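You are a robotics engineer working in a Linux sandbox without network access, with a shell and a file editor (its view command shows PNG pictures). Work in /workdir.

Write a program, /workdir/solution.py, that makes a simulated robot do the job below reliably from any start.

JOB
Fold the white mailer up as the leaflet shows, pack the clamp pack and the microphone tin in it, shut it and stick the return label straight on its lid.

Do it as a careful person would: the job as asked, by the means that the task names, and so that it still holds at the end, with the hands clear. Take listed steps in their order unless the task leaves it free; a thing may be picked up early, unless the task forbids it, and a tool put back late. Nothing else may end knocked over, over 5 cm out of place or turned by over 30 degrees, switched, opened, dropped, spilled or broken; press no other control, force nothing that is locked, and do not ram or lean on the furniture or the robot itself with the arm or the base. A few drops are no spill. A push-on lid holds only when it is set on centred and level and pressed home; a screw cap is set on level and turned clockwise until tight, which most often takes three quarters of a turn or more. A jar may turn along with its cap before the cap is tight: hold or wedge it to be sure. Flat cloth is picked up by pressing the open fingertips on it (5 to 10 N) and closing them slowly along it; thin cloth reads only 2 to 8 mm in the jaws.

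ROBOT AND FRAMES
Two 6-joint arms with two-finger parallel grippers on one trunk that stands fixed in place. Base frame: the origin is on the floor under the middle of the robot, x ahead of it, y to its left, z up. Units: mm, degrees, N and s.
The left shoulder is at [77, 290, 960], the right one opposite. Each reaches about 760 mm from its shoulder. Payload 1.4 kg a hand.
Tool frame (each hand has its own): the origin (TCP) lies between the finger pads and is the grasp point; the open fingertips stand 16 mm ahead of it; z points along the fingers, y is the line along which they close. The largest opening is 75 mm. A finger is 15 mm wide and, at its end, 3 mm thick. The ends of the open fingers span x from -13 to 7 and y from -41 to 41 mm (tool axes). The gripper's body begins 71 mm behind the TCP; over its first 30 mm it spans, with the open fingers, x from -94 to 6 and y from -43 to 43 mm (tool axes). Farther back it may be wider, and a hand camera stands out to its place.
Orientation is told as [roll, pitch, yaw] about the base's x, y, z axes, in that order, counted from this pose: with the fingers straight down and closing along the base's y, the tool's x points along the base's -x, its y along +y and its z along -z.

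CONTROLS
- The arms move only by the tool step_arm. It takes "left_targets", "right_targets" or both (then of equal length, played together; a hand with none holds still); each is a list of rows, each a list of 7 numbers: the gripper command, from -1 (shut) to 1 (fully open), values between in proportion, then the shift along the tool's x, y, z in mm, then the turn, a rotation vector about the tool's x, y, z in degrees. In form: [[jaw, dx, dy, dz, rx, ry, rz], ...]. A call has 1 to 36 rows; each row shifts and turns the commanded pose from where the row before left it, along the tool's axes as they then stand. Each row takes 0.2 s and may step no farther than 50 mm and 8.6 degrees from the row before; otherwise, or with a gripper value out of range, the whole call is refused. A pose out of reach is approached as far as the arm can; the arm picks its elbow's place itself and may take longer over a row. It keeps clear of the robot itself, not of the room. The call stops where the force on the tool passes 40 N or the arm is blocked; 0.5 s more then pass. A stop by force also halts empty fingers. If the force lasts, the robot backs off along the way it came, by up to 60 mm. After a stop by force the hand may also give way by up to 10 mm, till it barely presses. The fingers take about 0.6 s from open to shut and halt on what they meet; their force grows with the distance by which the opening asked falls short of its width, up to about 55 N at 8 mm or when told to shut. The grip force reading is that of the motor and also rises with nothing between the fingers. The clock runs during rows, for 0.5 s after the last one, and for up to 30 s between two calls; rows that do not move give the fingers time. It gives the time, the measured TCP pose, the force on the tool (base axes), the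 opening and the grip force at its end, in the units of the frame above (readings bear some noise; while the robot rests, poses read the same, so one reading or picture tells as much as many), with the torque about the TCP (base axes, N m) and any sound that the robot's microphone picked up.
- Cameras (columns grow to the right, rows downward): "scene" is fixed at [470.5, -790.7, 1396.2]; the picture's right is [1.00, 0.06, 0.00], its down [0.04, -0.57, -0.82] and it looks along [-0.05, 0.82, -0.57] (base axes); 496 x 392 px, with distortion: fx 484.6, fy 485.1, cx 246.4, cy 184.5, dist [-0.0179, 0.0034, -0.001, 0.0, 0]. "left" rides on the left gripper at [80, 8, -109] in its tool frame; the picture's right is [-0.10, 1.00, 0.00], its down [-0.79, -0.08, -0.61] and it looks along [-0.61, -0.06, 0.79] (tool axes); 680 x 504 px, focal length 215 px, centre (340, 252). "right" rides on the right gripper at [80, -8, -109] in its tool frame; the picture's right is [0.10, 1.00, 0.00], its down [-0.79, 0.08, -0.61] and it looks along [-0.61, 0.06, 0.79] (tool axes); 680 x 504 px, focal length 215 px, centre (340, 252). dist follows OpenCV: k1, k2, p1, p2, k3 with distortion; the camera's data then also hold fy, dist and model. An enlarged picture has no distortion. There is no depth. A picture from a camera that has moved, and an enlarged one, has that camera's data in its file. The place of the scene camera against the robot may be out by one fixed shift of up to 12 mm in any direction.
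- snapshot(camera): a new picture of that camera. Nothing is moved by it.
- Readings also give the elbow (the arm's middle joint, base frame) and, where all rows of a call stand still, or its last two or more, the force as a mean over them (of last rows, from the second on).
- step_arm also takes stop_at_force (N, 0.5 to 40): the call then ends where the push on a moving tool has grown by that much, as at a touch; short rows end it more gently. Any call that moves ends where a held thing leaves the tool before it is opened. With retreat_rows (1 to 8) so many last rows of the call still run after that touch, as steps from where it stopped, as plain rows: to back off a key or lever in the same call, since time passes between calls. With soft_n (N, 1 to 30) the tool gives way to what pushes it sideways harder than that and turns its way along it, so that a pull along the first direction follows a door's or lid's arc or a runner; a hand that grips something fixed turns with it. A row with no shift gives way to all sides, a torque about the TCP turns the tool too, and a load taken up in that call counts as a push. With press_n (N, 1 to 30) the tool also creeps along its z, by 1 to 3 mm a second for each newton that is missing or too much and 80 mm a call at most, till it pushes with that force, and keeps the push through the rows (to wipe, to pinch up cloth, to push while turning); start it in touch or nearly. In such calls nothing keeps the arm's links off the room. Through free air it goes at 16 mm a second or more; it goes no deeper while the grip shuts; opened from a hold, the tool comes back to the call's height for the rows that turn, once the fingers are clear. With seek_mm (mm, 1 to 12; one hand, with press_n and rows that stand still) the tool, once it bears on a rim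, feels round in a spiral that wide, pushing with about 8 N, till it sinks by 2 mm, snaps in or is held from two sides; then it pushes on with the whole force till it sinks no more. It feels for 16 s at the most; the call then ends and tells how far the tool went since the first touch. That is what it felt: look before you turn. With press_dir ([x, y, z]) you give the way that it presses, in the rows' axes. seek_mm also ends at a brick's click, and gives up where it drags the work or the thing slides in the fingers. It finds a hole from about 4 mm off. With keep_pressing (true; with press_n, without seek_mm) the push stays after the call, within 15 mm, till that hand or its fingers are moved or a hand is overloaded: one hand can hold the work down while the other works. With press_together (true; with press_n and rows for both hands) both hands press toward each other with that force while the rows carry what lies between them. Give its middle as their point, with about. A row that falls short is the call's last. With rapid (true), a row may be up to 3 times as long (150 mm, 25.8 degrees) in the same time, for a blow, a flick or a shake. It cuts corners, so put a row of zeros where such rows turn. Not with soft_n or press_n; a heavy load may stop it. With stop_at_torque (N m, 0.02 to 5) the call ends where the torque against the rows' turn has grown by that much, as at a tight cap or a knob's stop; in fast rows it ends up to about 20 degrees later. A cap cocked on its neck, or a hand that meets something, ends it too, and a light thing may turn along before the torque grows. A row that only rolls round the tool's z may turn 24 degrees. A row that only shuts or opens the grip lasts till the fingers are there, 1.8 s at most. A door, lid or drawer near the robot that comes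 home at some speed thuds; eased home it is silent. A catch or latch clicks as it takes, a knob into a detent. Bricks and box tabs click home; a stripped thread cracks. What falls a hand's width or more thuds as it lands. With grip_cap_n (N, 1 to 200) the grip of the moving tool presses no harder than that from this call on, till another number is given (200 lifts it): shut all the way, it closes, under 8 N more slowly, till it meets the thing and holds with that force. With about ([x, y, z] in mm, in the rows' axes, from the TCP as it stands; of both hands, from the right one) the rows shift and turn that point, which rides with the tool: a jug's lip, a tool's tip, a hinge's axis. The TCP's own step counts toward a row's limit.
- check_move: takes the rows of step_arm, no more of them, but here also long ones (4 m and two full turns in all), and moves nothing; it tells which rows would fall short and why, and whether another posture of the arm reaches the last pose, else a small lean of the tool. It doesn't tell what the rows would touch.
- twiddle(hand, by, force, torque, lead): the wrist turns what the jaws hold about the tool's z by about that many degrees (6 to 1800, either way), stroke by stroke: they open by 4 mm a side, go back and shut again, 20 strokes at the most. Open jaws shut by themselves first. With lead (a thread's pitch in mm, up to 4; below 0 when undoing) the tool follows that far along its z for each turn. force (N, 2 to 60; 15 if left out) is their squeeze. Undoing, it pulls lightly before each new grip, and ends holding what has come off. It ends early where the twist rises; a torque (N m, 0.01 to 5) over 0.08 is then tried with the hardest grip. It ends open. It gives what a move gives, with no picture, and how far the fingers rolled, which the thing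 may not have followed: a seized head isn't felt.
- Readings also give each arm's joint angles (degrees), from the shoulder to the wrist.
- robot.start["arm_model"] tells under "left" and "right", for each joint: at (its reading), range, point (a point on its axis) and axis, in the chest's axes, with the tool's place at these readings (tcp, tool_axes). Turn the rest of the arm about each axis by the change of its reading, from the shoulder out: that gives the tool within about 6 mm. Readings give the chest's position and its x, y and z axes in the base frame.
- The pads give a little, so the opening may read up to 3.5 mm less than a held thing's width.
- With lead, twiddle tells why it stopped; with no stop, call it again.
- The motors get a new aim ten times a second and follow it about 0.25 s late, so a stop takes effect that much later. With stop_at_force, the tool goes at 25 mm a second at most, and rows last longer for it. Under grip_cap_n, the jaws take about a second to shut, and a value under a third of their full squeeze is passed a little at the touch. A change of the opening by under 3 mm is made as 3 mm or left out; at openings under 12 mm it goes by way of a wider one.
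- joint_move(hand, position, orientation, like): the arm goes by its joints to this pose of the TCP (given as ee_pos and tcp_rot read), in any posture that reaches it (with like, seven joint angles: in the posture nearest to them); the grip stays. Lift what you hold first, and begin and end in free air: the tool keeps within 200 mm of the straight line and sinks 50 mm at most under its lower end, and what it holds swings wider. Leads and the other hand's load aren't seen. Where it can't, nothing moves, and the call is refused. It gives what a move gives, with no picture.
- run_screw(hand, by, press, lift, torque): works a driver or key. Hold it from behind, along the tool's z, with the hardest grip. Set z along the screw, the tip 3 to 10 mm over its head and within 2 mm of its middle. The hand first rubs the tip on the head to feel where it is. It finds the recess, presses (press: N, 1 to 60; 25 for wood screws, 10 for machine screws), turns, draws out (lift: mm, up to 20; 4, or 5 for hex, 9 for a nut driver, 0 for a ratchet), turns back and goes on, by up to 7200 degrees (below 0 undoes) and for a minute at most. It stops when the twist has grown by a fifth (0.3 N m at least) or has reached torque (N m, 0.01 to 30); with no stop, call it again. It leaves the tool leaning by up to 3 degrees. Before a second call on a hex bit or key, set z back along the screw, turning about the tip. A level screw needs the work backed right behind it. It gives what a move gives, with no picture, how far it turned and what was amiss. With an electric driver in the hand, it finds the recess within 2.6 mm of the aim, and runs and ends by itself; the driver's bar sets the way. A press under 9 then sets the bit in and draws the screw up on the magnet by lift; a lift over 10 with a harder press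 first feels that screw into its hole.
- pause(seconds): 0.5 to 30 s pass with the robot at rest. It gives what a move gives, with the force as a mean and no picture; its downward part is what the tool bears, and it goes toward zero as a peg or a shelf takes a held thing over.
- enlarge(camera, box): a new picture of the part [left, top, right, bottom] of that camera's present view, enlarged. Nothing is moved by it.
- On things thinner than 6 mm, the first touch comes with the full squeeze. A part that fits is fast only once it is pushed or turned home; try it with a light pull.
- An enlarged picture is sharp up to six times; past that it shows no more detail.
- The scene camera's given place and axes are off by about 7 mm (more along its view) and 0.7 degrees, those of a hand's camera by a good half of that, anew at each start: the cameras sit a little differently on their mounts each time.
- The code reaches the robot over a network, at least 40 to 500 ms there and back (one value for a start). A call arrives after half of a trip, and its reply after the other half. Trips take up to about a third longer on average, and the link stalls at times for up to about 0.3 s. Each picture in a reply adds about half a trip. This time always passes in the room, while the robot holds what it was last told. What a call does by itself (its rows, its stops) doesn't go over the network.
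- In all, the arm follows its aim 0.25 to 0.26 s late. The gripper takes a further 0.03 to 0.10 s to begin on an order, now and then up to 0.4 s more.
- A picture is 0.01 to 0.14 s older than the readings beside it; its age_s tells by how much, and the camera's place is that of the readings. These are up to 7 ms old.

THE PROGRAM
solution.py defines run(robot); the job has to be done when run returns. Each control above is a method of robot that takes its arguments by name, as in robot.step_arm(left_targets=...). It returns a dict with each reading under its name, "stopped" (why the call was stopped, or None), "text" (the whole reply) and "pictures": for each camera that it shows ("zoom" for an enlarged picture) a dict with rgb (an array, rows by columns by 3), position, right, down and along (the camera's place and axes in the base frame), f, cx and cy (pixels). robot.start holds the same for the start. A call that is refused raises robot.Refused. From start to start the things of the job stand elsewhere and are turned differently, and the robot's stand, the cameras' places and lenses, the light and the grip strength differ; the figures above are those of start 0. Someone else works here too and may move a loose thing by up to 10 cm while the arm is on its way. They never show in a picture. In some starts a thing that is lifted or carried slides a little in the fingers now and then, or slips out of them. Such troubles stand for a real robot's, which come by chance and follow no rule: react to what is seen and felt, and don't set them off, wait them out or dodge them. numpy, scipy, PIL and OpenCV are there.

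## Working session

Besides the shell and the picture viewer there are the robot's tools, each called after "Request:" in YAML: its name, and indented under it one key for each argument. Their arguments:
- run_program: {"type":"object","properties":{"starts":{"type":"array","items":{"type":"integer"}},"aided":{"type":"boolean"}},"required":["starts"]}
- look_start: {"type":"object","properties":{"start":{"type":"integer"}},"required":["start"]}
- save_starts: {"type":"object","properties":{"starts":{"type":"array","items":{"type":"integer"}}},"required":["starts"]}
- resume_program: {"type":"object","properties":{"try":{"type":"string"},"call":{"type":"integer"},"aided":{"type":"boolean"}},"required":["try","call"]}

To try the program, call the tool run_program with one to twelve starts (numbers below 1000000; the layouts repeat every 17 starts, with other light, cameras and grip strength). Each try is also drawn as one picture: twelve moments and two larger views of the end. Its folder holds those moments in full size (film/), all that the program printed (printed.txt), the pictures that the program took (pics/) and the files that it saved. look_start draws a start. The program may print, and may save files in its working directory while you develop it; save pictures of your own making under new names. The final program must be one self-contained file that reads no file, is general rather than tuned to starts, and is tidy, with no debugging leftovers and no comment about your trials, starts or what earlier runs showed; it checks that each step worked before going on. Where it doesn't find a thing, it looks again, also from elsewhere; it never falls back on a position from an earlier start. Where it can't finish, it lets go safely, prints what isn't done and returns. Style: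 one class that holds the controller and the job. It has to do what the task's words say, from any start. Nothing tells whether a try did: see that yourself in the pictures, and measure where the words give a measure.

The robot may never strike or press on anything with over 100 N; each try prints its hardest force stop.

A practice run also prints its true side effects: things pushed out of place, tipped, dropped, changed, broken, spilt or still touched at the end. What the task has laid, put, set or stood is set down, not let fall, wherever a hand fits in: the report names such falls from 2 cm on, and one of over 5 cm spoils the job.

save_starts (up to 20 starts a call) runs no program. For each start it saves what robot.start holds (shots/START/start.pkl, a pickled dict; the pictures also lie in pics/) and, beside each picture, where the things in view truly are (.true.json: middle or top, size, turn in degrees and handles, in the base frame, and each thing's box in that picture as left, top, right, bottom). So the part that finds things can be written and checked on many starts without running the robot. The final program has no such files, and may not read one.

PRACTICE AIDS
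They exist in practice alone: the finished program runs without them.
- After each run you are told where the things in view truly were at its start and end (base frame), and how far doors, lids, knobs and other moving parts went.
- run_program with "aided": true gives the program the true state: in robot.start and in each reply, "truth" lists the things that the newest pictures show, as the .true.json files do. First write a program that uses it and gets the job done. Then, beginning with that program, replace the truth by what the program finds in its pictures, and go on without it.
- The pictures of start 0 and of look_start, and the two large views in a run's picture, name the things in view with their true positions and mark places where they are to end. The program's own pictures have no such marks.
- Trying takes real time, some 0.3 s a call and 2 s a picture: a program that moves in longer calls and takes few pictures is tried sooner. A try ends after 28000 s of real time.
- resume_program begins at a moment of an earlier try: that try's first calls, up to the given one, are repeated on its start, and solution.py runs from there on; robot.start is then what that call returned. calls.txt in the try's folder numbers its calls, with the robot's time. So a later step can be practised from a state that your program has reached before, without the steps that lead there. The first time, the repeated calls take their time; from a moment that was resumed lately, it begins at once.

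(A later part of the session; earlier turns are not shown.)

```bash
cd /workdir && cat dev/see.py dev/fit.py
```

```text
    # ---------------------------------------------------------------- the table from above

    def tones(self, picture):
        """The picture's colours as shares of the card's, and where it shows card and where wood."""
        rgb = cv2.GaussianBlur(picture['rgb'].astype(np.float32), (0, 0), 0.8) / self.white[picture['camera']]
        coolness = (rgb[..., 2] + 0.02) / (rgb[..., 0] + 0.02)
        return rgb, (rgb.min(2) > 0.5) & (coolness > 0.75), coolness < 0.55

    def from_above(self, picture, image, height=0.0):
        """What an image of this picture's size shows of each cell of the map, at a height above the table."""
        return np.nan_to_num(self.sample(image.astype(np.float32), self.project(picture, MAP + height * UP)))

    @staticmethod
    def stencil(outline, size):
        """How much of each cell of a square lies inside an outline about its middle."""
        cells = np.zeros((8 * size + 4, 8 * size + 4), np.float32)
        cv2.fillPoly(cells, [np.round(4 * (outline[:, ::-1] + size) + 1.5).astype(np.int32)], 1)
        return cv2.resize(cells, None, fx=0.25, fy=0.25, interpolation=cv2.INTER_AREA)

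    def find_blank(self, pictures):
        """Find the flat blank anywhere on the table; returns how well it matches, 1 being a perfect match."""
        votes = seen = 0
        for picture in pictures:
            _, card, wood = self.tones(picture)
            votes, seen = votes + self.from_above(picture, 1.0 * card - wood), seen + self.from_above(picture, card | wood)
        size, best = 100, -1.0
        votes = np.pad(votes / np.maximum(seen, 1), size)
        for yaw in range(-180, 180, 3):
            inside = self.stencil(OUTLINE @ turn(z=yaw)[:2, :2].T / CELL, size)
            around = cv2.dilate(inside, np.ones((21, 21), np.uint8)) - inside
            match = cv2.matchTemplate(votes, np.float32(inside / inside.sum() - around / around.sum()) / 2, cv2.TM_CCORR)
            if match.max() > best:
                best, self.box_p, self.box_R = match.max(), MAP[np.unravel_index(match.argmax(), match.shape)], turn(z=yaw)
        return best

    def survey(self, pictures):
        """Map how far each spot of the table is from its edges and from other things than the flat blank."""
        blank = OUTLINE @ self.box_R[:2, :2].T + self.box_p[:2] - MAP[0, 0, :2]
        free = cv2.fillPoly(np.zeros(MAP.shape[:2], np.uint8), [np.int32(blank[:, ::-1] / CELL)], 1)
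        free |= sum(self.from_above(picture, self.tones(picture)[2]) for picture in pictures) > 0.5
        free = cv2.morphologyEx(free, cv2.MORPH_CLOSE, np.ones((3, 3), np.uint8))
        _, parts, sizes, _ = cv2.connectedComponentsWithStats(1 - free)
        free[sizes[parts, cv2.CC_STAT_AREA] < 150] = 1
        _, parts, sizes, _ = cv2.connectedComponentsWithStats(cv2.morphologyEx(free, cv2.MORPH_OPEN, np.ones((19, 19), np.uint8)))
        free = parts == 1 + sizes[1:, cv2.CC_STAT_AREA].argmax()
        self.room = CELL * (distance_transform_edt(free) - distance_transform_edt(~free))

    def room_at(self, spots):
        cells = np.clip(np.round((spots - MAP[0, 0, :2]) / CELL).astype(int), 0, np.array(self.room.shape) - 1)
        return self.room[cells[..., 0], cells[..., 1]]

    def place_for(self, x, y, back=261, left=206, right=206, hand=()):
        """The place nearest to (x, y) with room for the blank, as far as it extends to each side, and for a hand at these spots."""
        places = np.stack(np.meshgrid(np.arange(306, x + 70, CELL), y + np.arange(-75, 76, CELL)), -1).reshape(-1, 2)
        rim = self.rim_points(np.clip(OUTLINE, [-25, -right], [back, left]))[0]
        spots = np.vstack([rim, *hand])
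        wanted = np.r_[np.where((np.abs(rim[:, 1]) > 100), 26, 12), [14] * len(hand)]
        cost = (np.maximum(wanted - self.room_at(places[:, None] + spots), 0) ** 2).sum(1) / 30
        cost += 0.15 * np.linalg.norm((places - [x, y]) * [1.5, 1], axis=1) + 0.5 * np.maximum(345 - places[:, 0], 0)
        return np.r_[places[cost.argmin()], TABLE]

    def route(self, target, swing):
        """Places and turns of the blank on the way to a target that keeps it clearest of other things."""
        yaw, rim = turn_of(self.box_R)[2], self.rim_points(OUTLINE)[0]
        s = np.linspace(0, 1, int(max(np.linalg.norm(target - self.box_p) / 8, abs(swing) / 3)) + 2)[:, None]
        routes = [[(self.box_p + [x, y, 0] * (target - self.box_p), turn(z=yaw - w * swing)) for x, y, w in s + s * (1 - s) * haste]
                  for haste in product((0, 1, -1), repeat=3)]
        return min(routes, key=lambda route: sum(np.maximum(8 - self.room_at(p[:2] + rim @ R[:2, :2].T), 0).max() ** 2 for p, R in route))

    def locate_blank(self):
        """Find the flat blank from the parked hands, or else from farther out."""
        for x in (0, 120):
            for h in HANDS:
                p, R = self.park(h)
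                self.go(h, (p + [x, 0, 0], turn(y=-x / 6) @ R), jaw=0, step=40, rest=1)
                self.anchor(h)
            match = self.find_blank([self.look(camera) for camera in (*HANDS, 'scene')])
            self.log('blank', match, self.box_p, turn_of(self.box_R)[2])
            if match > 0.45:
                return self.see([self.view(h) for h in HANDS]) if self.views else None
        raise RuntimeError('the blank is not to be seen')

    # ---------------------------------------------------------------- the mailer as it is folded

    def hangs_on(self, panel, other):
        return panel is not None and (panel == other or self.hangs_on(PANELS[panel][0], other))

    def frame(self, panel, angles):
        """The turn and shift that take a panel of the flat blank to its place at these crease angles."""
        parent, crease, out, _ = PANELS[panel]
        if parent is None:
            return np.eye(3), np.zeros(3)
        R, t = self.frame(parent, angles)
        M, c = turn(*(angles.get(panel, 0) * np.cross(np.r_[out, 0], UP))), np.r_[crease, CARD / 2]
        return R @ M, t + R @ (c - M @ c)

    def blank_edges(self):
        """Points on the panels' edges: place, outward normal, panel, and the panel whose crease it is (0 for a cut edge)."""
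        rows = []
        for k, (name, panel) in enumerate(PANELS.items()):
            for p, n in zip(*self.rim_points(np.array(panel[3]), 5)):
                creases = [j for j, (other, (parent, at, out, _)) in enumerate(PANELS.items())
                           if name in (other, parent) and abs(n @ out) > 0.9 and abs((p - at) @ out) < 2]
                rows.append((np.r_[p, CARD / 2], np.r_[n, 0], k, creases[0] if creases else 0))
        return [np.array(column) for column in zip(*rows)]

    def frames(self, angles):
        """The turns and shifts that take the panels of the flat blank to their places in the room."""
        turns, shifts = zip(*[self.frame(panel, angles) for panel in PANELS])
        return self.box_R @ np.array(turns), np.array(shifts) @ self.box_R.T + self.box_p

    def edges(self, picture, angles):
        """The edges of the faces that a picture should show: places, directions across them, weights and panels."""
        flat, normal, panel, crease = self.rim
        turns, shifts = self.frames(angles)
        bend = np.radians([angles[name] for name in PANELS])[crease]
        P, out = np.einsum('nij,nj->ni', turns[panel], flat) + shifts[panel], np.einsum('nij,nj->ni', turns[panel], normal)
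        face, ray = turns[panel, :, 2], P - picture['p']
        ray /= np.linalg.norm(ray, axis=1)[:, None]
        shown = ((crease == 0) | (np.abs(bend) > 0.5)) & (ray @ picture['R'][:, 2] > 0.2)
        for k, (M, t, (_, _, _, outline)) in enumerate(zip(turns, shifts, PANELS.values())):
            eye, Q = (picture['p'] - t) @ M - CARD / 2 * UP, (P - 2 * out - t) @ M - CARD / 2 * UP
            pierced = Q[:, :2] + (eye[:2] - Q[:, :2]) * (Q[:, 2:] / (Q[:, 2:] - eye[2]))
            sides = (np.roll(outline, -1, 0) - outline) @ [[0, -1], [1, 0]]
            shown &= ~((Q[:, 2] * np.sign(eye[2]) < -0.3) & (pierced @ sides.T < (sides * outline).sum(1)).all(1))
        toward = -np.sign((face * ray).sum(1))[:, None] * CARD / 2
        P = P + toward * (face - out * np.tan(np.clip(bend, -1.6, 1.6) / 2)[:, None])
        across = np.cross(np.cross(face, out), ray)
        weight = np.linalg.norm(across, axis=1) + 1e-9
        across *= (np.sign((across * out).sum(1)) / weight)[:, None]
        weight *= np.minimum(np.abs((face * ray).sum(1)) / 0.3, 1)
        return P[shown], across[shown], weight[shown], panel[shown]

    def contrast(self, picture, P, across, reach):
        """How much each edge point looks like an edge of card at each offset across it, and whether it is in sight."""
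        offsets = np.arange(-reach - 1.5, reach + 1.51, 0.5)
        strip = self.sample(picture['tones'], self.project(picture, P[:, None] + offsets[:, None] * across[:, None]))
        level, card, dark = np.moveaxis(np.nan_to_num(strip), 2, 0)
        step = np.abs(np.nan_to_num(strip[:, 1:-5, 0] - strip[:, 5:-1, 0]))
        middle = len(offsets) // 2
        sight = np.isfinite(strip[:, middle, 0]) * (1 - dark[:, middle - 4])
        return offsets[3:-3], step / (step + 0.15) * card[:, :-6] * (1 - dark[:, 6:]), sight

    def agreement(self, pictures, angles, ignored=()):
        """The sum of the evidence for the edges that the pictures should show, and the number of those."""
        total = count = 0
        for picture in pictures:
            P, across, weight, panel = self.edges(picture, angles)
            if len(P):
                _, edge, sight = self.contrast(picture, P, across, 1.5)
                weight = weight * sight * ~np.isin(panel, ignored)
                total, count = total + weight @ (edge.max(1) - 0.35), count + weight.sum()
        return total, count

    def refine(self, pictures, reaches, loose, ignored):
        """Fit the mailer's place and creases, and the cameras' poses within their play, to the edges in the pictures."""
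        names = list(PANELS)
        doubt = np.r_[30, 30, 15, [20 if name in loose else 3 for name in names], ([1] * 3 + [0.25] * 3) * len(pictures)]
        moved = np.zeros(len(doubt))
        for reach in reaches:
            turns, shifts = self.frames(self.angle)
            rows, misses, weights = [np.zeros((0, len(doubt)))], [[]], [[]]
            for i, picture in enumerate(pictures):
                P, across, weight, panel = self.edges(picture, self.angle)
                if not len(P):
                    continue
                offsets, edge, _ = self.contrast(picture, P, across, reach)
                peak = (edge >= np.roll(edge, 1, 1)) & (edge >= np.roll(edge, -1, 1)) & (np.abs(offsets) < reach)
                edge = edge * peak * np.exp(-0.5 * (offsets / reach) ** 2)
                J = np.zeros((len(P), len(doubt)))
                J[:, :2], J[:, 2] = across[:, :2], np.radians(np.cross(P - self.box_p, across)[:, 2])
                for k, (_, crease, out, _) in enumerate(PANELS.values()):
                    moment = np.cross(P - turns[k] @ np.r_[crease, CARD / 2] - shifts[k], across)
                    J[:, 3 + k] = np.radians(moment @ turns[k] @ np.cross(np.r_[out, 0], UP)) * self.carries[k, panel]
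                J[:, 3 + len(names) + 6 * i:][:, :6] = -np.c_[across, np.radians(np.cross(P - picture['p'], across))]
                rows.append(J)
                misses.append(offsets[edge.argmax(1)])
                weights.append(weight * np.maximum(edge.max(1) - 0.2, 0) * ~np.isin(panel, ignored))
            J, miss, weight, step = np.vstack(rows), np.concatenate(misses), np.concatenate(weights), 0 * moved
            for scale in (reach, reach / 2, reach / 4, reach / 4):
                w = weight / (1 + ((miss - J @ step) / scale) ** 2) / max(1, reach / 2) ** 2
                step = np.linalg.solve(J.T @ (J * w[:, None]) + np.diag(doubt ** -2), J.T @ (w * miss) - moved / doubt ** 2)
            moved += step
            self.box_p, self.box_R = self.box_p + np.r_[step[:2], 0], turn(z=step[2]) @ self.box_R
            self.angle = {name: self.angle[name] + d for name, d in zip(names, step[3:])}
            for picture, d in zip(pictures, step[3 + len(names):].reshape(-1, 6)):
                picture['p'], picture['R'] = picture['p'] + d[:3], turn(*d[3:]) @ picture['R']

    def beyond(self, panels):
        """The numbers of these panels and of all that hang on them."""
        return np.flatnonzero(self.carries[[list(PANELS).index(panel) for panel in panels]].any(0))

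    def likeliest(self, pictures, angles, panels, play):
        """The best agreement with the pictures when these panels are turned by up to `play`, and the angles that give it."""
        panel, *rest = panels
        tried = [{**angles, panel: a} for a in range(-60 if 'ear' in panel else -15, 160 if panel == 'flap' else 109, 3)
                 if abs(a - angles[panel]) <= play]
        scores = np.array([self.agreement(pictures, trial, self.beyond(rest))[0] for trial in tried])
        peaks = [k for k in np.argsort(-scores) if scores[k] == scores[max(k - 4, 0):k + 5].max()]
        if not rest:
            return scores[peaks[0]], tried[peaks[0]]
        return max((self.likeliest(pictures, tried[k], rest, play) for k in peaks[:4 if self.hangs_on(rest[0], panel) else 1]),
                   key=lambda found: found[0])

    def fit(self, pictures, doubtful, play):
        """Fit the mailer's place and the angles of the doubtful panels to the pictures; returns how well it fits."""
        known = self.angle
        self.refine(pictures, (20, 14, 10, 6, 4, 3), (), self.beyond(doubtful))
        if doubtful:
            self.angle = self.likeliest(pictures, self.angle, doubtful, play)[1]
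        self.refine(pictures, (5, 3, 2, 2), doubtful, ())
        total, count = self.agreement(pictures, self.angle)
        self.angle = {**known, **{panel: self.angle[panel] for panel in ('front', 'back', *doubtful)}}
        return total / max(count, 30)

    def search(self, pictures, doubtful):
        """Poses all round the mailer's last one that put its edges between card and wood, the best first."""
        shifts = np.stack(np.meshgrid(np.arange(-130, 131, 10), np.arange(-130, 131, 10), 0), -1).reshape(-1, 1, 3)
        views = [(picture, np.float32(self.tones(picture)[2]), *self.edges(picture, self.angle)) for picture in pictures]
        found = []
        for yaw in range(-48, 49, 6):
            score = np.zeros(len(shifts))
            for (picture, wood, P, across, weight, panel), (offset, worth) in product(views, ((-6, -2), (6, 1))):
                if len(P):
                    places = (P + offset * across - self.box_p) @ turn(z=yaw).T + self.box_p + shifts
                    seen = np.nan_to_num(self.sample(wood, self.project(picture, places)), nan=0.5)
                    score += worth * seen @ (weight * ~np.isin(panel, self.beyond(doubtful)))
            found.append((score.max(), self.box_p + shifts[score.argmax(), 0], turn(z=yaw) @ self.box_R))
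        return [pose[1:] for pose in sorted(found, key=lambda pose: -pose[0])[:4]]

    def look_at(self, hand, points, margin):
        """A picture that is enlarged to these points and a margin round them, as far as they are in view."""
        view = dict(self.lens[hand])
        view['p'], view['R'] = self.camera(hand)
        size = view['size']
        uv = np.clip(self.project(view, np.vstack([points + margin * way for way in np.r_[np.eye(3), -np.eye(3)]])), 0, size)
        half = size / 2 * np.clip((np.ptp(uv, axis=0) / size).max(), 0.2, 1)
        middle = np.clip((uv.min(0) + uv.max(0)) / 2, half, size - half)
        return self.look(hand, np.r_[middle - half, middle + half])

    def view(self, hand, margin=20.0):
        """A picture of the mailer, with its brightness and how much each pixel looks like card and like a gripper."""
        corners = [np.c_[panel[3], np.zeros(len(panel[3]))] @ R.T + t for panel, R, t in zip(PANELS.values(), *self.frames(self.angle))]
        picture = self.look_at(hand, np.vstack(corners), margin)
        rgb = self.tones(picture)[0]
        cool, bright = np.clip(((rgb[..., 2] + 0.02) / (rgb[..., 0] + 0.02) - 0.55) / 0.2, 0, 1), np.clip((rgb[..., 0] - 0.2) / 0.08, 0, 1)
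        picture['tones'] = np.dstack([np.log(rgb[..., 2] + 0.1), cool * bright, cv2.erode(cool * (1 - bright), np.ones((5, 5)))])
        return picture

    def see(self, pictures, *doubtful, play=180):
        """Take the mailer's place and the angles of the doubtful panels from these views, or else from wider ones."""
        known = self.box_p, self.box_R, self.angle

        def trial(views, box_p, box_R):
            self.box_p, self.box_R, self.angle = box_p, box_R, known[2]
            outcome = self.fit([dict(view) for view in views], doubtful, play), self.box_p, self.box_R, self.angle
            self.box_p, self.box_R, self.angle = known
            return outcome

        best = trial(pictures, *known[:2])
        if best[0] < 0.2:
            self.log('   poor fit %.2f' % best[0])
            wide = [self.view(h, 150) for h in HANDS if any(picture['camera'] == h for picture in pictures)]
            other = max((trial(wide, *pose) for pose in self.search(wide, doubtful)), key=lambda outcome: outcome[0])
            best = other if other[0] > best[0] + 0.05 else best
        self.quality = best[0]  # dev
        if best[0] < 0.06:
            raise RuntimeError('the mailer does not look as it should')
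        self.box_p, self.box_R, self.angle = best[1:]

    def confirm(self, *hands):
        """Make sure, just before the mailer is touched, that it still lies where it was seen."""
        p, R = self.box_p, self.box_R
        self.see([self.view(h) for h in hands])
        if np.linalg.norm(self.box_p - p) > 10 or abs(turn_of(R.T @ self.box_R)[2]) > 5:
            raise RuntimeError('the mailer has been moved')
```

```bash
cd /workdir && cat dev/fold.py
```

```text
    # ---------------------------------------------------------------- poses in the mailer's frame

    def pose(self, place, R, force=(0, 0, 0), lever=(0, 0, 0)):
        """A pose of the tips from a place and a force in the mailer's axes; the force acts `lever` away from them."""
        force = self.box_R @ np.array(force, float)
        return self.at(*place), R, np.r_[force, np.cross(self.box_R @ np.array(lever, float) / 1000, force)]

    def turned(self, R, w):
        return self.box_R @ turn(*w) @ self.box_R.T @ R

    def slanted(self, hand, outward, back, roll=0.0):
        """The hand leans to its own side and toward the front; its camera faces the front, or with roll 90 that side."""
        return self.box_R @ turn(-SIDE[hand] * outward) @ turn(y=-back) @ turn(z=-SIDE[hand] * roll) @ DOWN

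    def roomy(self, near, far):
        """A lean toward the robot, which has to be the less the nearer to it the mailer lies."""
        return np.interp(self.box_p[0], [340, 375], [near, far])

    def aside(self, hand, *rolls):
        """Put the hand out of the way, turned to each of these rolls in turn; with no roll its camera overlooks the mailer."""
        self.go(hand, *[self.pose((-10, SIDE[hand] * 210, 135), self.slanted(hand, 20, 5, roll)) for roll in rolls], step=40, rest=1)
        self.anchor(hand)

    def outside(self, panel, spot, angles, behind=4.0):
        """Where a fingertip stands that touches the outside of a panel at a spot of the flat blank, and the way it pushes."""
        M, t = self.frame(panel, angles)
        return M @ np.r_[spot, CARD / 2 - behind] + t, M[:, 2]

    def stiffness(self, hand, way):
        """The force per millimetre with which the arm resists a push along this direction."""
        points, axes = self.chain(hand, self.joints(hand))[2:]
        levers = np.cross(axes, (self.tip(hand)[0] - points) / 1000) @ way
        return 1e-3 / (levers ** 2 / STIFFNESS).sum()

    def sweep(self, hand, path, stops, force, most=10.0):
        """Push a panel through these angles, the harder the more the fingertip lags; path(angle) is place, way, orientation."""
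        for a, b in zip(stops, stops[1:] + stops[-1:] * 2):
            steps = [path(angle) for angle in np.linspace(a, b, int(abs(b - a) / 12) + 2)[1:]]
            self.go(hand, *[(*self.pose(place, R, force * way), *jaw) for place, way, R, *jaw in steps], step=15, rest=1)
            way = self.box_R @ steps[-1][1]
            lag = (self.goal[hand][0] - self.tip(hand)[0]) @ way
            if b == stops[-1]: self.say('sweep %.0f %.1fN lag %.0f' % (b, force, lag), hand)  # dev
            if any(np.linalg.norm(self.goal[h][0] - self.tip(h)[0]) > 24 + 8 * (h == hand) for h in HANDS):
                raise RuntimeError('the mailer gave way instead of its crease')
            if b == stops[-1] and lag < 3:
                break
            force = np.clip(force + 0.9 * lag * self.stiffness(hand, way), 0, most)
        return force

    def hold(self, hand, u, v, R, force=18.0, jaw=0.0):
        """Press the mailer to the table with shut fingertips."""
        down = self.touch(hand, *self.pose((u, v, CARD), R, -force * UP))
        self.go(hand, self.pose((u, v, 100), R), down[0], jaw=jaw, rest=1)
        self.settle(hand, *down[0], within=3, tries=1)
        self.confirm(hand)
        self.go(hand, *down[1:])

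    def lift(self, hand, height=100.0):
        p, R = self.tip(hand)[0], self.goal[hand][1]
        self.go(hand, (p, R), (np.r_[p[:2], TABLE + height], R))

    # ---------------------------------------------------------------- the flat blank

    def steer(self, target, press):
        """Slide the flat blank to a place and square to the robot, caged between two fingertips in opposite corners."""
        yaw = turn_of(self.box_R)[2]
        route = self.route(target, np.clip(yaw, -60, 60))
        above, paths, ends = {}, {}, {}
        for h in HANDS:
            flip = SIDE[h] * np.array([1 if (yaw > 0) == (abs(yaw) > 12) else -1, 1, 0])
            places = [self.at(*(flip * c)) for c in ((72, 150, 0), (70, 140, 0), (68, 132, 0), (62, 131, 0))]
            places += [p + R @ (flip * [56, 130, 0]) for p, R in route]
            for lean, roll in product((5, 12, -8, 20, -20, 28, 36, 44), (0, -80 * SIDE[h], 80 * SIDE[h])):
                poses = [(p + [0, 0, 1], self.stance(h, p, lean, 0, roll), press * np.r_[0.55 * unit(p - last + [0, 0, -1e-3])[:2], -1])
                         for p, last in zip(places, places[:1] + places)]
                above[h] = [(poses[0][0] + [0, 0, z], poses[0][1]) for z in (90, 16)]
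                if self.reaches(h, above[h] + poses + [(poses[-1][0] + [0, 0, 70], poses[-1][1])]):
                    break
            paths[h], ends[h] = self.touch(h, *poses[0]) + poses[1:], poses[-1]
        self.move(**above, jaw=dict.fromkeys(HANDS, 0), rest=1)
        for h in HANDS:
            self.settle(h, *above[h][-1], within=2.5)
        self.confirm(*HANDS)
        self.move(**paths, rest=1)
        for _ in range(2):
            self.say('steered', *HANDS)
            lag = {h: (ends[h][0] - self.tip(h)[0]) * [1, 1, 0] for h in HANDS}
            if 4 < max(map(np.linalg.norm, lag.values())) < 45:
                self.move(**{h: [(self.goal[h][0] + lag[h], *ends[h][1:])] for h in HANDS}, step=8, rest=1)
        self.move(**{h: [(self.tip(h)[0] + [0, 0, z], self.goal[h][1]) for z in (0, 12, 70)] for h in HANDS}, rest=1)

    def prise(self, hand, edge, out, camera, tilt=42.0, land=(7.0, 0.0)):
        """Raise a panel that lies on the table: one finger bears on the card past the crease, the other lifts the edge."""
        edge, out, camera = np.r_[edge, 0.0], np.r_[out, 0.0], np.r_[camera, 0.0]
        axis = np.cross(out, UP)

        def on_toe(R, place, angle, force):
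            lever = turn(*(angle * axis)) @ (out * OPEN / 2)
            return self.pose(place - lever, self.turned(R, angle * axis), force, lever)

        def on_heel(R, angle, width, press, share=0.9):
            lever = turn(*(angle * axis)) @ (-out * width / 2)
            return self.pose(edge - width * out + CARD * UP - lever, self.turned(R, angle * axis), -press * UP, share * lever)

        start = edge + land[0] * out + land[1] * camera
        for lean in (0.03, 0.15, 0.25, 0.35):
            R = self.facing(-lean * camera - UP, camera)
            down = self.touch(hand, *on_toe(R, start, -8, -4 * UP))
            down += [on_toe(R, edge - 2 * out, a, -f * UP - out) for a, f in ((-8, 4), (-3, 6))]
            if self.reaches(hand, down + [on_heel(R, -2.3, OPEN, 20, 0.2), on_heel(R, tilt + 1, OPEN, 20), on_heel(R, tilt + 3, OPEN, 0)]):
                break
        self.go(hand, on_toe(R, start + 60 * UP, -8, 0 * UP), down[0], jaw=OPEN, rest=1, grip_cap_n=200)
        self.settle(hand, *down[0], within=1.5, tries=2)
        self.confirm(hand)
        press = min(30, 98 * self.stiffness(hand, UP))
        self.go(hand, *down[1:], on_heel(R, -2.3, OPEN, press, 0.2), step=5)
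        self.go(hand, jaw=0, rest=2, grip_cap_n=0.43 * press)
        width = self.width(hand)
        self.say('pinch %.2f %.0fN %.0fN' % (lean, press, self.state[hand + '_grasp_force']), hand)
        self.go(hand, *[on_heel(R, a, width, press) for a in np.r_[4, np.linspace(11, tilt, 5)]], swing=8.3)
        self.say('tilt %.0fN' % self.state[hand + '_grasp_force'], hand)
        self.go(hand, (*on_heel(R, tilt, OPEN, 8), OPEN), jaw=self.width(hand) + 3, grip_cap_n=200, rest=1)
        p, tilted = on_heel(R, tilt, OPEN, 0)[:2]
        self.go(hand, (p, tilted), (p + 60 * UP, R))

    # ---------------------------------------------------------------- walls and ears

    def raise_front(self):
        self.aside('right', 45)
        self.hold('left', 22, 42, self.slanted('left', 39, 0, 90), 26)
        R = self.slanted('right', 27, self.roomy(0, 8), 85)

        def wall(angle):
            edge, way = self.outside('front', (-109, -45), {'front': angle}, 2)
            face = self.outside('front', (-51.4 - 43, -45), {'front': angle})[0]
            return (edge - [0, 0, 16], unit(way + [0.4, 0, 0]), R) if angle < 75 else (face, way, R)

        self.go('right', self.pose((-105, -50, 70), R), self.pose((-120, -46, 30), R), self.pose((-120, -46, 14), R), jaw=0, rest=1)
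        self.go('right', self.pose((-114, -46, 5), R), self.pose(wall(22)[0], R, (1.5, 0, 0)), step=5)
        force = self.sweep('right', wall, [22, 50, 90, 115, 138], 4)
        for force in np.arange(force + 3, 28, 3.5):
            u, _, z = self.local(self.tip('right')[0])
            place, way, _ = wall(max(135, np.degrees(np.arctan2(z - 1.5, -51.4 - u)) + 9))
            self.go('right', self.pose(place, R, force * way), rest=2)
            self.say('flat %d' % force, 'right')
            if np.linalg.norm(self.state['right_ft_force']) > 29:
                break
        self.go('right', self.pose(place, R, force * way), rest=12)
        self.say('flat', 'right')
        self.go('right', *[self.pose(wall(a)[0], R) for a in np.linspace(145, 76, 6)], step=20)
        self.lift('right')
        self.lift('left')
        self.angle.update({'front': 95, 'left front ear': -42, 'right front ear': -42})

    def tilted(self, hand, place, R, press, back, tilt):
        """The pose of a hand that holds the mailer and has rolled it about the lower edge on that hand's side."""
        place = place + back * unit(UP - self.box_R.T @ R[:, 2])
        edge, roll = np.array([0, SIDE[hand] * 90.0, 0]), (-SIDE[hand] * tilt, 0, 0)
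        return self.pose(edge + turn(*roll) @ (place - edge), self.turned(R, roll), -press * UP)

    def by_front(self, hand, angle, press=0.0, back=0.0, tilt=0.0, lean=24.0):
        """The pose of a hand that holds the front wall at this angle."""
        R = self.turned(self.slanted(hand, lean, 0, 90), (0, angle - 90, 0))
        place = self.outside('front', (-72 - lean / 3, SIDE[hand] * (57 - 0.38 * lean)), {'front': angle}, 0)[0]
        return self.tilted(hand, place, R, press, back, tilt)

    def by_rim(self, hand, angle, press=0.0, back=0.0):
        """The pose of a hand that holds the front wall and keeps out of the way of the lid."""
        return self.by_front(hand, angle, press, back, lean=42)

    def by_ear(self, hand, angle, press=0.0, back=0.0, tilt=0.0, ear=88.0, lean=-38.0):
        """The pose of a hand that holds the back wall at this angle by its ear."""
        R = self.turned(self.slanted(hand, 90 - ear, lean), (0, -angle, 0))
        panel = hand + ' back ear'
        place = self.outside(panel, (81, SIDE[hand] * 104), {'back': angle, panel: ear}, 0)[0]
        return self.tilted(hand, place, R, press, back, tilt)

    def by_side(self, hand, angle=90.0, press=0.0, back=0.0, tilt=0.0):
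        """The pose of a hand that holds the double wall on its side."""
        R = self.slanted(hand, 0, 53)
        return self.tilted(hand, np.array([2, SIDE[hand] * 80, 33]), R, press, back, tilt)

    def grip(self, hand, by, angle, jaw=40.0):
        """Take hold of a panel; by(hand, angle) is the pose for it."""
        way = [by(hand, angle, back=back) for back in (80, 45)]
        self.go(hand, *(way if self.track(hand, way, 40, 8) else way[1:]), jaw=jaw, rest=1)
        self.settle(hand, *by(hand, angle, back=45)[:2], within=3, tries=1)
        if not self.grips:
            self.confirm(hand)
        self.go(hand, by(hand, angle), step=15, rest=1)
        self.clamp(hand, by)

    def clamp(self, hand, by):
        self.go(hand, jaw=0, rest=2)
        self.grips[hand] = by
        self.say('gripped', hand)
        if self.width(hand) < 1:
            raise RuntimeError('the fingers missed the card')

    def carry(self, hand, angle, target):
        """Slide the mailer, which this hand holds, to a place and square to the robot."""
        place = self.local(self.tip(hand)[0])
        self.box_p, self.box_R = target, np.eye(3)
        p, R = self.at(*place), self.grips[hand](hand, angle)[1]
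        self.go(hand, (p, R), step=10, rest=1)
        self.settle(hand, p, R, within=4)
        self.box_p = self.box_p + (self.tip(hand)[0] - p) * [1, 1, 0]
        self.say('carried', hand)

    def release(self, hand, angle=90.0):
        by = self.grips.pop(hand, None)
        if by:
            self.go(hand, by(hand, angle), jaw=30, rest=2)
            self.go(hand, by(hand, angle, back=45), by(hand, angle, back=80))

    def fold_ear(self, hand, end, top=180):
        side, panel = SIDE[hand], '%s %s ear' % (hand, end)
        start = self.angle[panel]
        stances = {'front': ([12, 25, 36, 36, 32], [self.roomy(9, 18), self.roomy(9, 14), 8, -5, -18], [95, 85, 35, 0, 0]),
                   'back': ([33, 33, 34, 34, 25], [3, 3, 3, 6, 10], [0, 0, 0, 0, 0])}[end]

        def ear(angle, behind=5.0):
            R = self.slanted(hand, *[np.interp(angle, [-40, 0, 60, 110, 160], a) for a in stances])
            return *self.outside(panel, (80 if end == 'back' else -73, side * 116), {**self.angle, panel: angle}, behind), R

        p, _, R = ear(start, 16)
        away = -self.box_R.T @ R[:, 2]
        self.go(hand, self.pose(p + 40 * away + 65 * UP, R), self.pose(p + 40 * away + 15 * UP, R), self.pose(p, R), jaw=0)
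        self.sweep(hand, ear, [start] + [a for a in (10, 60, 120, 160) if a > start + 25] + [top], 1.5, 4)
        p, way, R = ear(top)
        away = -self.box_R.T @ R[:, 2]
        self.go(hand, self.pose(p, R), self.pose(p - 12 * way, R), self.pose(p - 15 * way + 75 * away, R))
        self.angle[panel] = 92

    def crease_ear(self, hand, holder):
        """Bend a back ear up, which the holder offers by tilting the mailer."""
        def astride(lean, v, z, jaw):
            return *self.pose((80, SIDE[hand] * v, z), self.slanted(hand, lean, 10)), jaw

        by_ear = partial(self.by_ear, lean=10)
        self.go(holder, self.by_front(holder, 90, 1, tilt=18), rest=1)
        self.go(hand, astride(45, 160, 130, OPEN), astride(50, 138, 84, OPEN), rest=1)
        self.go(hand, astride(50, 118, 60, OPEN), astride(50, 96, 54, OPEN), step=12)
        self.go(hand, astride(45, 98, 56, 0), step=1, rest=3)
        self.say('pinched', hand)
        self.move(**{holder: [self.by_front(holder, 90, 3)], hand: [by_ear(hand, 0, ear=70)]}, step=10, swing=4, rest=1)
        self.go(hand, by_ear(hand, 0, 1, ear=102), rest=1)
        self.say('bent', hand)
        self.go(hand, by_ear(hand, 0, ear=75), by_ear(hand, 0, ear=55))
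        self.go(hand, by_ear(hand, 0, ear=55), jaw=30, rest=1)
        self.go(hand, by_ear(hand, 0, back=70, ear=55))
        self.angle[hand + ' back ear'] = 52

    def lift_back(self, hand):
        """Raise the back wall by an ear; from flat the wrist needs two grips for it."""
        start = self.angle['back']
        if start < 18:
            by_ear = partial(self.by_ear, lean=np.interp(self.box_p[0], [350, 385], [-8, 0]))
            self.grip(hand, by_ear, start, 36)
            self.go(hand, *[by_ear(hand, a, 3, ear=90) for a in np.linspace(start, 60, 8)], rest=1)
            self.say('lifted', hand)
            start = 27
            self.go(hand, *[by_ear(hand, a, ear=90) for a in np.linspace(52, start, 4)])
            self.go(hand, jaw=30, rest=2)
            self.go(hand, self.by_ear(hand, start), rest=1)
            self.clamp(hand, self.by_ear)
        else:
            self.grip(hand, self.by_ear, start, 36)
        self.go(hand, *[self.by_ear(hand, a, 3) for a in np.linspace(start, 85, 8)], rest=1)
        self.angle['back'] = 85
        self.say('swung', hand)

    def roll_side(self, hand, tilt):
        """Raise a side wall from below, while the other hand tilts the mailer, and roll its inner wall over the ears."""
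        side, holder = SIDE[hand], OTHER[hand]
        by = self.grips[holder]

        def fingers(v, z, lean, jaw, force=(0, 0), finger=1, u=-9):
            """One fingertip (1: the inner, -1: the outer) stands at v and z."""
            place = np.array([u, side * v, z]) + finger * (turn(-side * lean) @ [0, side, 0]) * jaw / 2
            R = self.turned(self.slanted(hand, lean, np.interp(v, [105, 170], [30, 15])), (0, 0, 1.5 * side * min(lean, 0)))
            return *self.pose(place, R, (0, side * force[0], force[1])), jaw

        def flap(outer, top, lean, jaw, force):
            p, way = self.outside(hand + ' inner', (0, side * 186), {hand + ' outer': outer, hand + ' top': top}, 3)
            return fingers(side * p[1], p[2], lean, jaw, force * way[1:] * [side, 1], u=-16)

        def astride(top, inner, reach, low, force):
            """The outer fingertip leans on the outer wall, `low` above the table; the other bears on the inner wall."""
            angles = {hand + ' outer': 90, hand + ' top': top, hand + ' inner': inner}
            p = self.outside(hand + ' inner', (0, side * (147.1 + reach)), angles, 1.5)[0]
            across, up = 85 - side * p[1], p[2] - low
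            return fingers(85, low, np.degrees(np.arctan2(up, across)), np.hypot(across, up), force, -1)

        end = 295 * np.array([np.cos(np.radians(tilt - 2)), np.sin(np.radians(tilt - 2))]) - [90, 0]
        self.go(holder, by(holder, 94, 4), by(holder, 94, 4, tilt=tilt), rest=1)
        self.say('tilted', holder)
        under = [fingers(end[0] + v, end[1] + z, 50, 0, u=-16) for v, z in ((34, 40), (22, -26), (-18, -34))]
        self.go(hand, *under, step=20)
        self.say('under', hand)
        self.move(**{holder: [by(holder, 85, 7)], hand: [fingers(*((175, 28) if tilt < 15 else (140, 56)), 50, 0, (-0.5, 0.5), u=-16)]},
                  step=8, swing=4, rest=1)
        self.say('down', hand)
        self.go(hand, fingers(132, 62, 50, 0, (-1, 1), u=-16), fingers(104, 90, 52, 0, (-1, 1), u=-16), flap(88, 20, 55, 10, 1.5), step=15)
        self.go(holder, by(holder, 92, 7))
        self.angle.update({'back': 90, hand + ' outer': 88, hand + ' top': 20, hand + ' inner': 15})
        self.say('a', hand)
        self.see([self.view(hand)], hand + ' outer')
        if self.angle[hand + ' outer'] < 65:
            raise RuntimeError('the side wall has not come up')
        self.go(hand, flap(90, 35, 58, 60, 2.5), astride(35, 18, 38, 34, (-4, -2)), step=10, rest=1)
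        self.say('b', hand)
        self.go(hand, astride(60, 25, 28, 37, (-3, -4)), astride(85, 20, 18, 40, (-2, -6)), swing=3, rest=2)
        self.say('d', hand)
        self.go(hand, astride(90, 40, 30, 33, (-2, -3)), fingers(88, 25, -8, 33, (-1, -1), -1), swing=4, rest=1)
        self.say('f', hand)
        self.go(hand, fingers(88, 24, -8, 24, (-1, 0), -1), fingers(88, 24, -7, 14, (-1, 0), -1), fingers(86, 24, -2, 10, (0, 0), -1),
                swing=1, rest=2)
        self.say('i', hand)
        self.go(hand, fingers(85, 24, 3, 10, (0, -8), -1), swing=3, rest=2)
        self.say('j', hand)
        self.angle.update({hand + ' outer': 90, hand + ' top': 84, hand + ' inner': 96})

    def squeeze(self, hand):
        """Squeeze a double wall till its tab stands over the slot."""
        self.go(hand, self.pose((-9, SIDE[hand] * 80, 24), self.slanted(hand, 1, 30)), jaw=0, rest=4, grip_cap_n=22)
        self.say('squeezed', hand)
        self.go(hand, jaw=30, rest=2, grip_cap_n=200)
        self.say('open', hand)

    def press_home(self, hand):
        """Press on the top of a double wall, so that its tab goes home in the slot."""
        side, R = SIDE[hand], self.slanted(hand, 52, 25)
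        self.go(hand, self.pose((-9, side * 68, 95), R), jaw=0, rest=1)
        self.go(hand, *self.touch(hand, *self.pose((-9, side * 66, 60), R, (0, 0, -12))), jaw=0, rest=3)
        self.say('pressed', hand)
        self.lift(hand, 110)

    # ---------------------------------------------------------------- the lid

    def by_wing(self, hand, angle, press=0.0, back=0.0):
        """The pose of a hand that holds a wing of the upright lid at this angle."""
        R = self.turned(self.slanted(hand, 52, 0, 90), (0, 0, SIDE[hand] * angle))
        place = self.outside(hand + ' wing', (163, SIDE[hand] * 92), {'back': 90, hand + ' wing': angle}, 0)[0]
        return self.tilted(hand, place, R, press, back, 0)

    def by_flap(self, hand, angle, press=0.0, back=0.0):
        """The pose of a hand that holds the tuck flap of the upright lid at this angle; the lid leans back as it bends."""
        lid = -0.14 * angle
        R = self.turned(self.slanted(hand, 30, 0, 90), (0, -angle - lid, 0))
        place = self.outside('flap', (225, SIDE[hand] * 46), {'back': 90, 'lid': lid, 'flap': angle}, 0)[0]
        return self.tilted(hand, place, R, press, back, 0)

    def crease(self, hand, by, angle):
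        """Take a flat panel between the fingers, bend it to this angle and let it spring back."""
        self.grip(hand, by, 0, 50)
        self.go(hand, *[by(hand, a) for a in np.linspace(0, angle, 10)], rest=1)
        self.say('bent', hand)
        self.go(hand, *[by(hand, a) for a in np.linspace(angle - 10, angle / 2, 4)])
        self.release(hand, angle / 2)

    def fold_wing(self, hand):
        """Push a creased wing round with the front finger, the other being behind the lid, and pinch it flat."""
        side = SIDE[hand]

        def finger(u, v, jaw, force=0.0):
            return *self.pose((u + jaw / 2, side * v, 110), self.slanted(hand, np.interp(v, [50, 100], [64, 52]), 0, 90), (0, -side * force, 0)), jaw

        p, R = finger(26, 120, 44)[:2]
        self.go(hand, (p + self.box_R @ [-5, side * 25, 35], R), finger(26, 120, 44), jaw=44, rest=1)
        self.settle(hand, p, R, within=2.5, tries=2)
        self.go(hand, finger(24, 85, 44, 0.5), finger(23, 65, 42, 2.5), finger(26, 45, 34, 2.5), step=12, rest=1)
        self.say('pushed', hand)
        self.go(hand, finger(38, 36, 20, 1), finger(48, 34, 0), step=4, rest=3)
        self.say('flat', hand)
        self.go(hand, finger(30, 42, 30), finger(28, 70, 34), finger(28, 120, 34), step=15)
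        self.go(hand, (p + self.box_R @ [0, side * 40, 45], R))
        self.angle[hand + ' wing'] = 91

    def corner(self, hand, lid, flap, press, spare=0.0):
        """The pose and opening with one fingertip on the tuck flap and the other `spare` behind the lid."""
        angles, lean, v = {'back': 90, 'lid': lid, 'flap': flap}, np.interp(lid, [0, 20, 70], [-4, 0, 38]), SIDE[hand] * 24
        p = self.outside('flap', (208.5 + 34, v), angles, 1.5)[0]
        on_lid, normal = self.outside('lid', (160, v), angles, 1.5)
        across = turn(y=-lean) @ [1, 0, 0]
        jaw = (on_lid - p) @ normal / (across @ normal) + spare
        return *self.pose(p + across * jaw / 2, self.turned(self.slanted(hand, 26, 0, 90), (0, -lean, 0)), -press * UP), jaw

    def fold_flap(self, hand):
        """Push the creased flap down till it makes a corner with the lid, and hold that corner."""
        lid, flap = self.angle['lid'], self.angle['flap']
        p, R, _, jaw = self.corner(hand, lid, flap + 8, 0, 18)
        self.go(hand, (p + self.box_R @ [-26, 0, 42], R, [], jaw), (p + 25 * UP, R), rest=1)
        self.settle(hand, p + 25 * UP, R, within=2, tries=2)
        self.go(hand, *[self.corner(hand, lid, a, a / 34, 15) for a in np.linspace(flap + 8, 96, 4)], step=10, rest=1)
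        self.say('down', hand)
        self.go(hand, self.corner(hand, lid + 10, 99, 3), step=5, rest=1)
        self.say('corner', hand)
        self.angle.update({'lid': lid + 8, 'flap': 106})

    def lead_in(self, hand, other):
        """Lower the lid by that corner, watching that the flap stays just bent enough to pass inside the front wall."""
        place = self.box_p
        for _ in range(22):
            self.see([self.view(other)], 'lid', 'flap', play=21)
            lid, flap = self.angle['lid'], self.angle['flap']
            self.say('lid', hand)
            if lid > 66 and flap > 96:
                return
            if flap < 80 or np.linalg.norm(self.box_p - place) > 25:
                break
            more = 9 * (flap < 128 and (lid < 40 or flap > 109))
            bend = np.clip(FLAP_BEND - 6 * (lid < 30) - flap, -12, 6)
            shift = self.goal[hand][0] - self.corner(hand, lid, FLAP_BEND, 0)[0] + 0.6 * bend * self.box_R @ turn(y=-lid) @ -UP
            p, *rest = self.corner(hand, lid + more, FLAP_BEND, 3)
            self.go(hand, (p + shift, *rest), step=6, rest=2)
            self.angle.update({'lid': lid + more, 'flap': flap + bend})
        raise RuntimeError('the flap does not go into the mailer')

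    def press_lid(self, hand, other):
        """Take the lid over from the other hand and press it home."""
        R = self.slanted(hand, 30, 8)

        def on_lid(angle):
            return self.outside('lid', (108.6 + 50, SIDE[hand] * 42), {'back': 90, 'lid': angle}, 2)[0]

        place = on_lid(self.angle['lid'])
        self.go(hand, self.pose(place + [0, SIDE[hand] * 20, 60], R), *self.touch(hand, *self.pose(place, R, -4 * UP)), jaw=0, rest=1)
        self.say('taken', hand)
        p, R1 = self.tip(other)[0], self.goal[other][1]
        self.go(other, (p - 15 * R1[:, 2], R1, [], 45), (p - 60 * R1[:, 2] + 20 * UP, R1), step=10)
        self.say('out', other)
        for press in (6, 10, 15):
            self.go(hand, self.pose(on_lid(90), R, -press * UP), step=5, rest=2)
            self.say('press', hand)
        self.lift(hand, 120)
        self.angle.update({'lid': 90, 'flap': 88})
```

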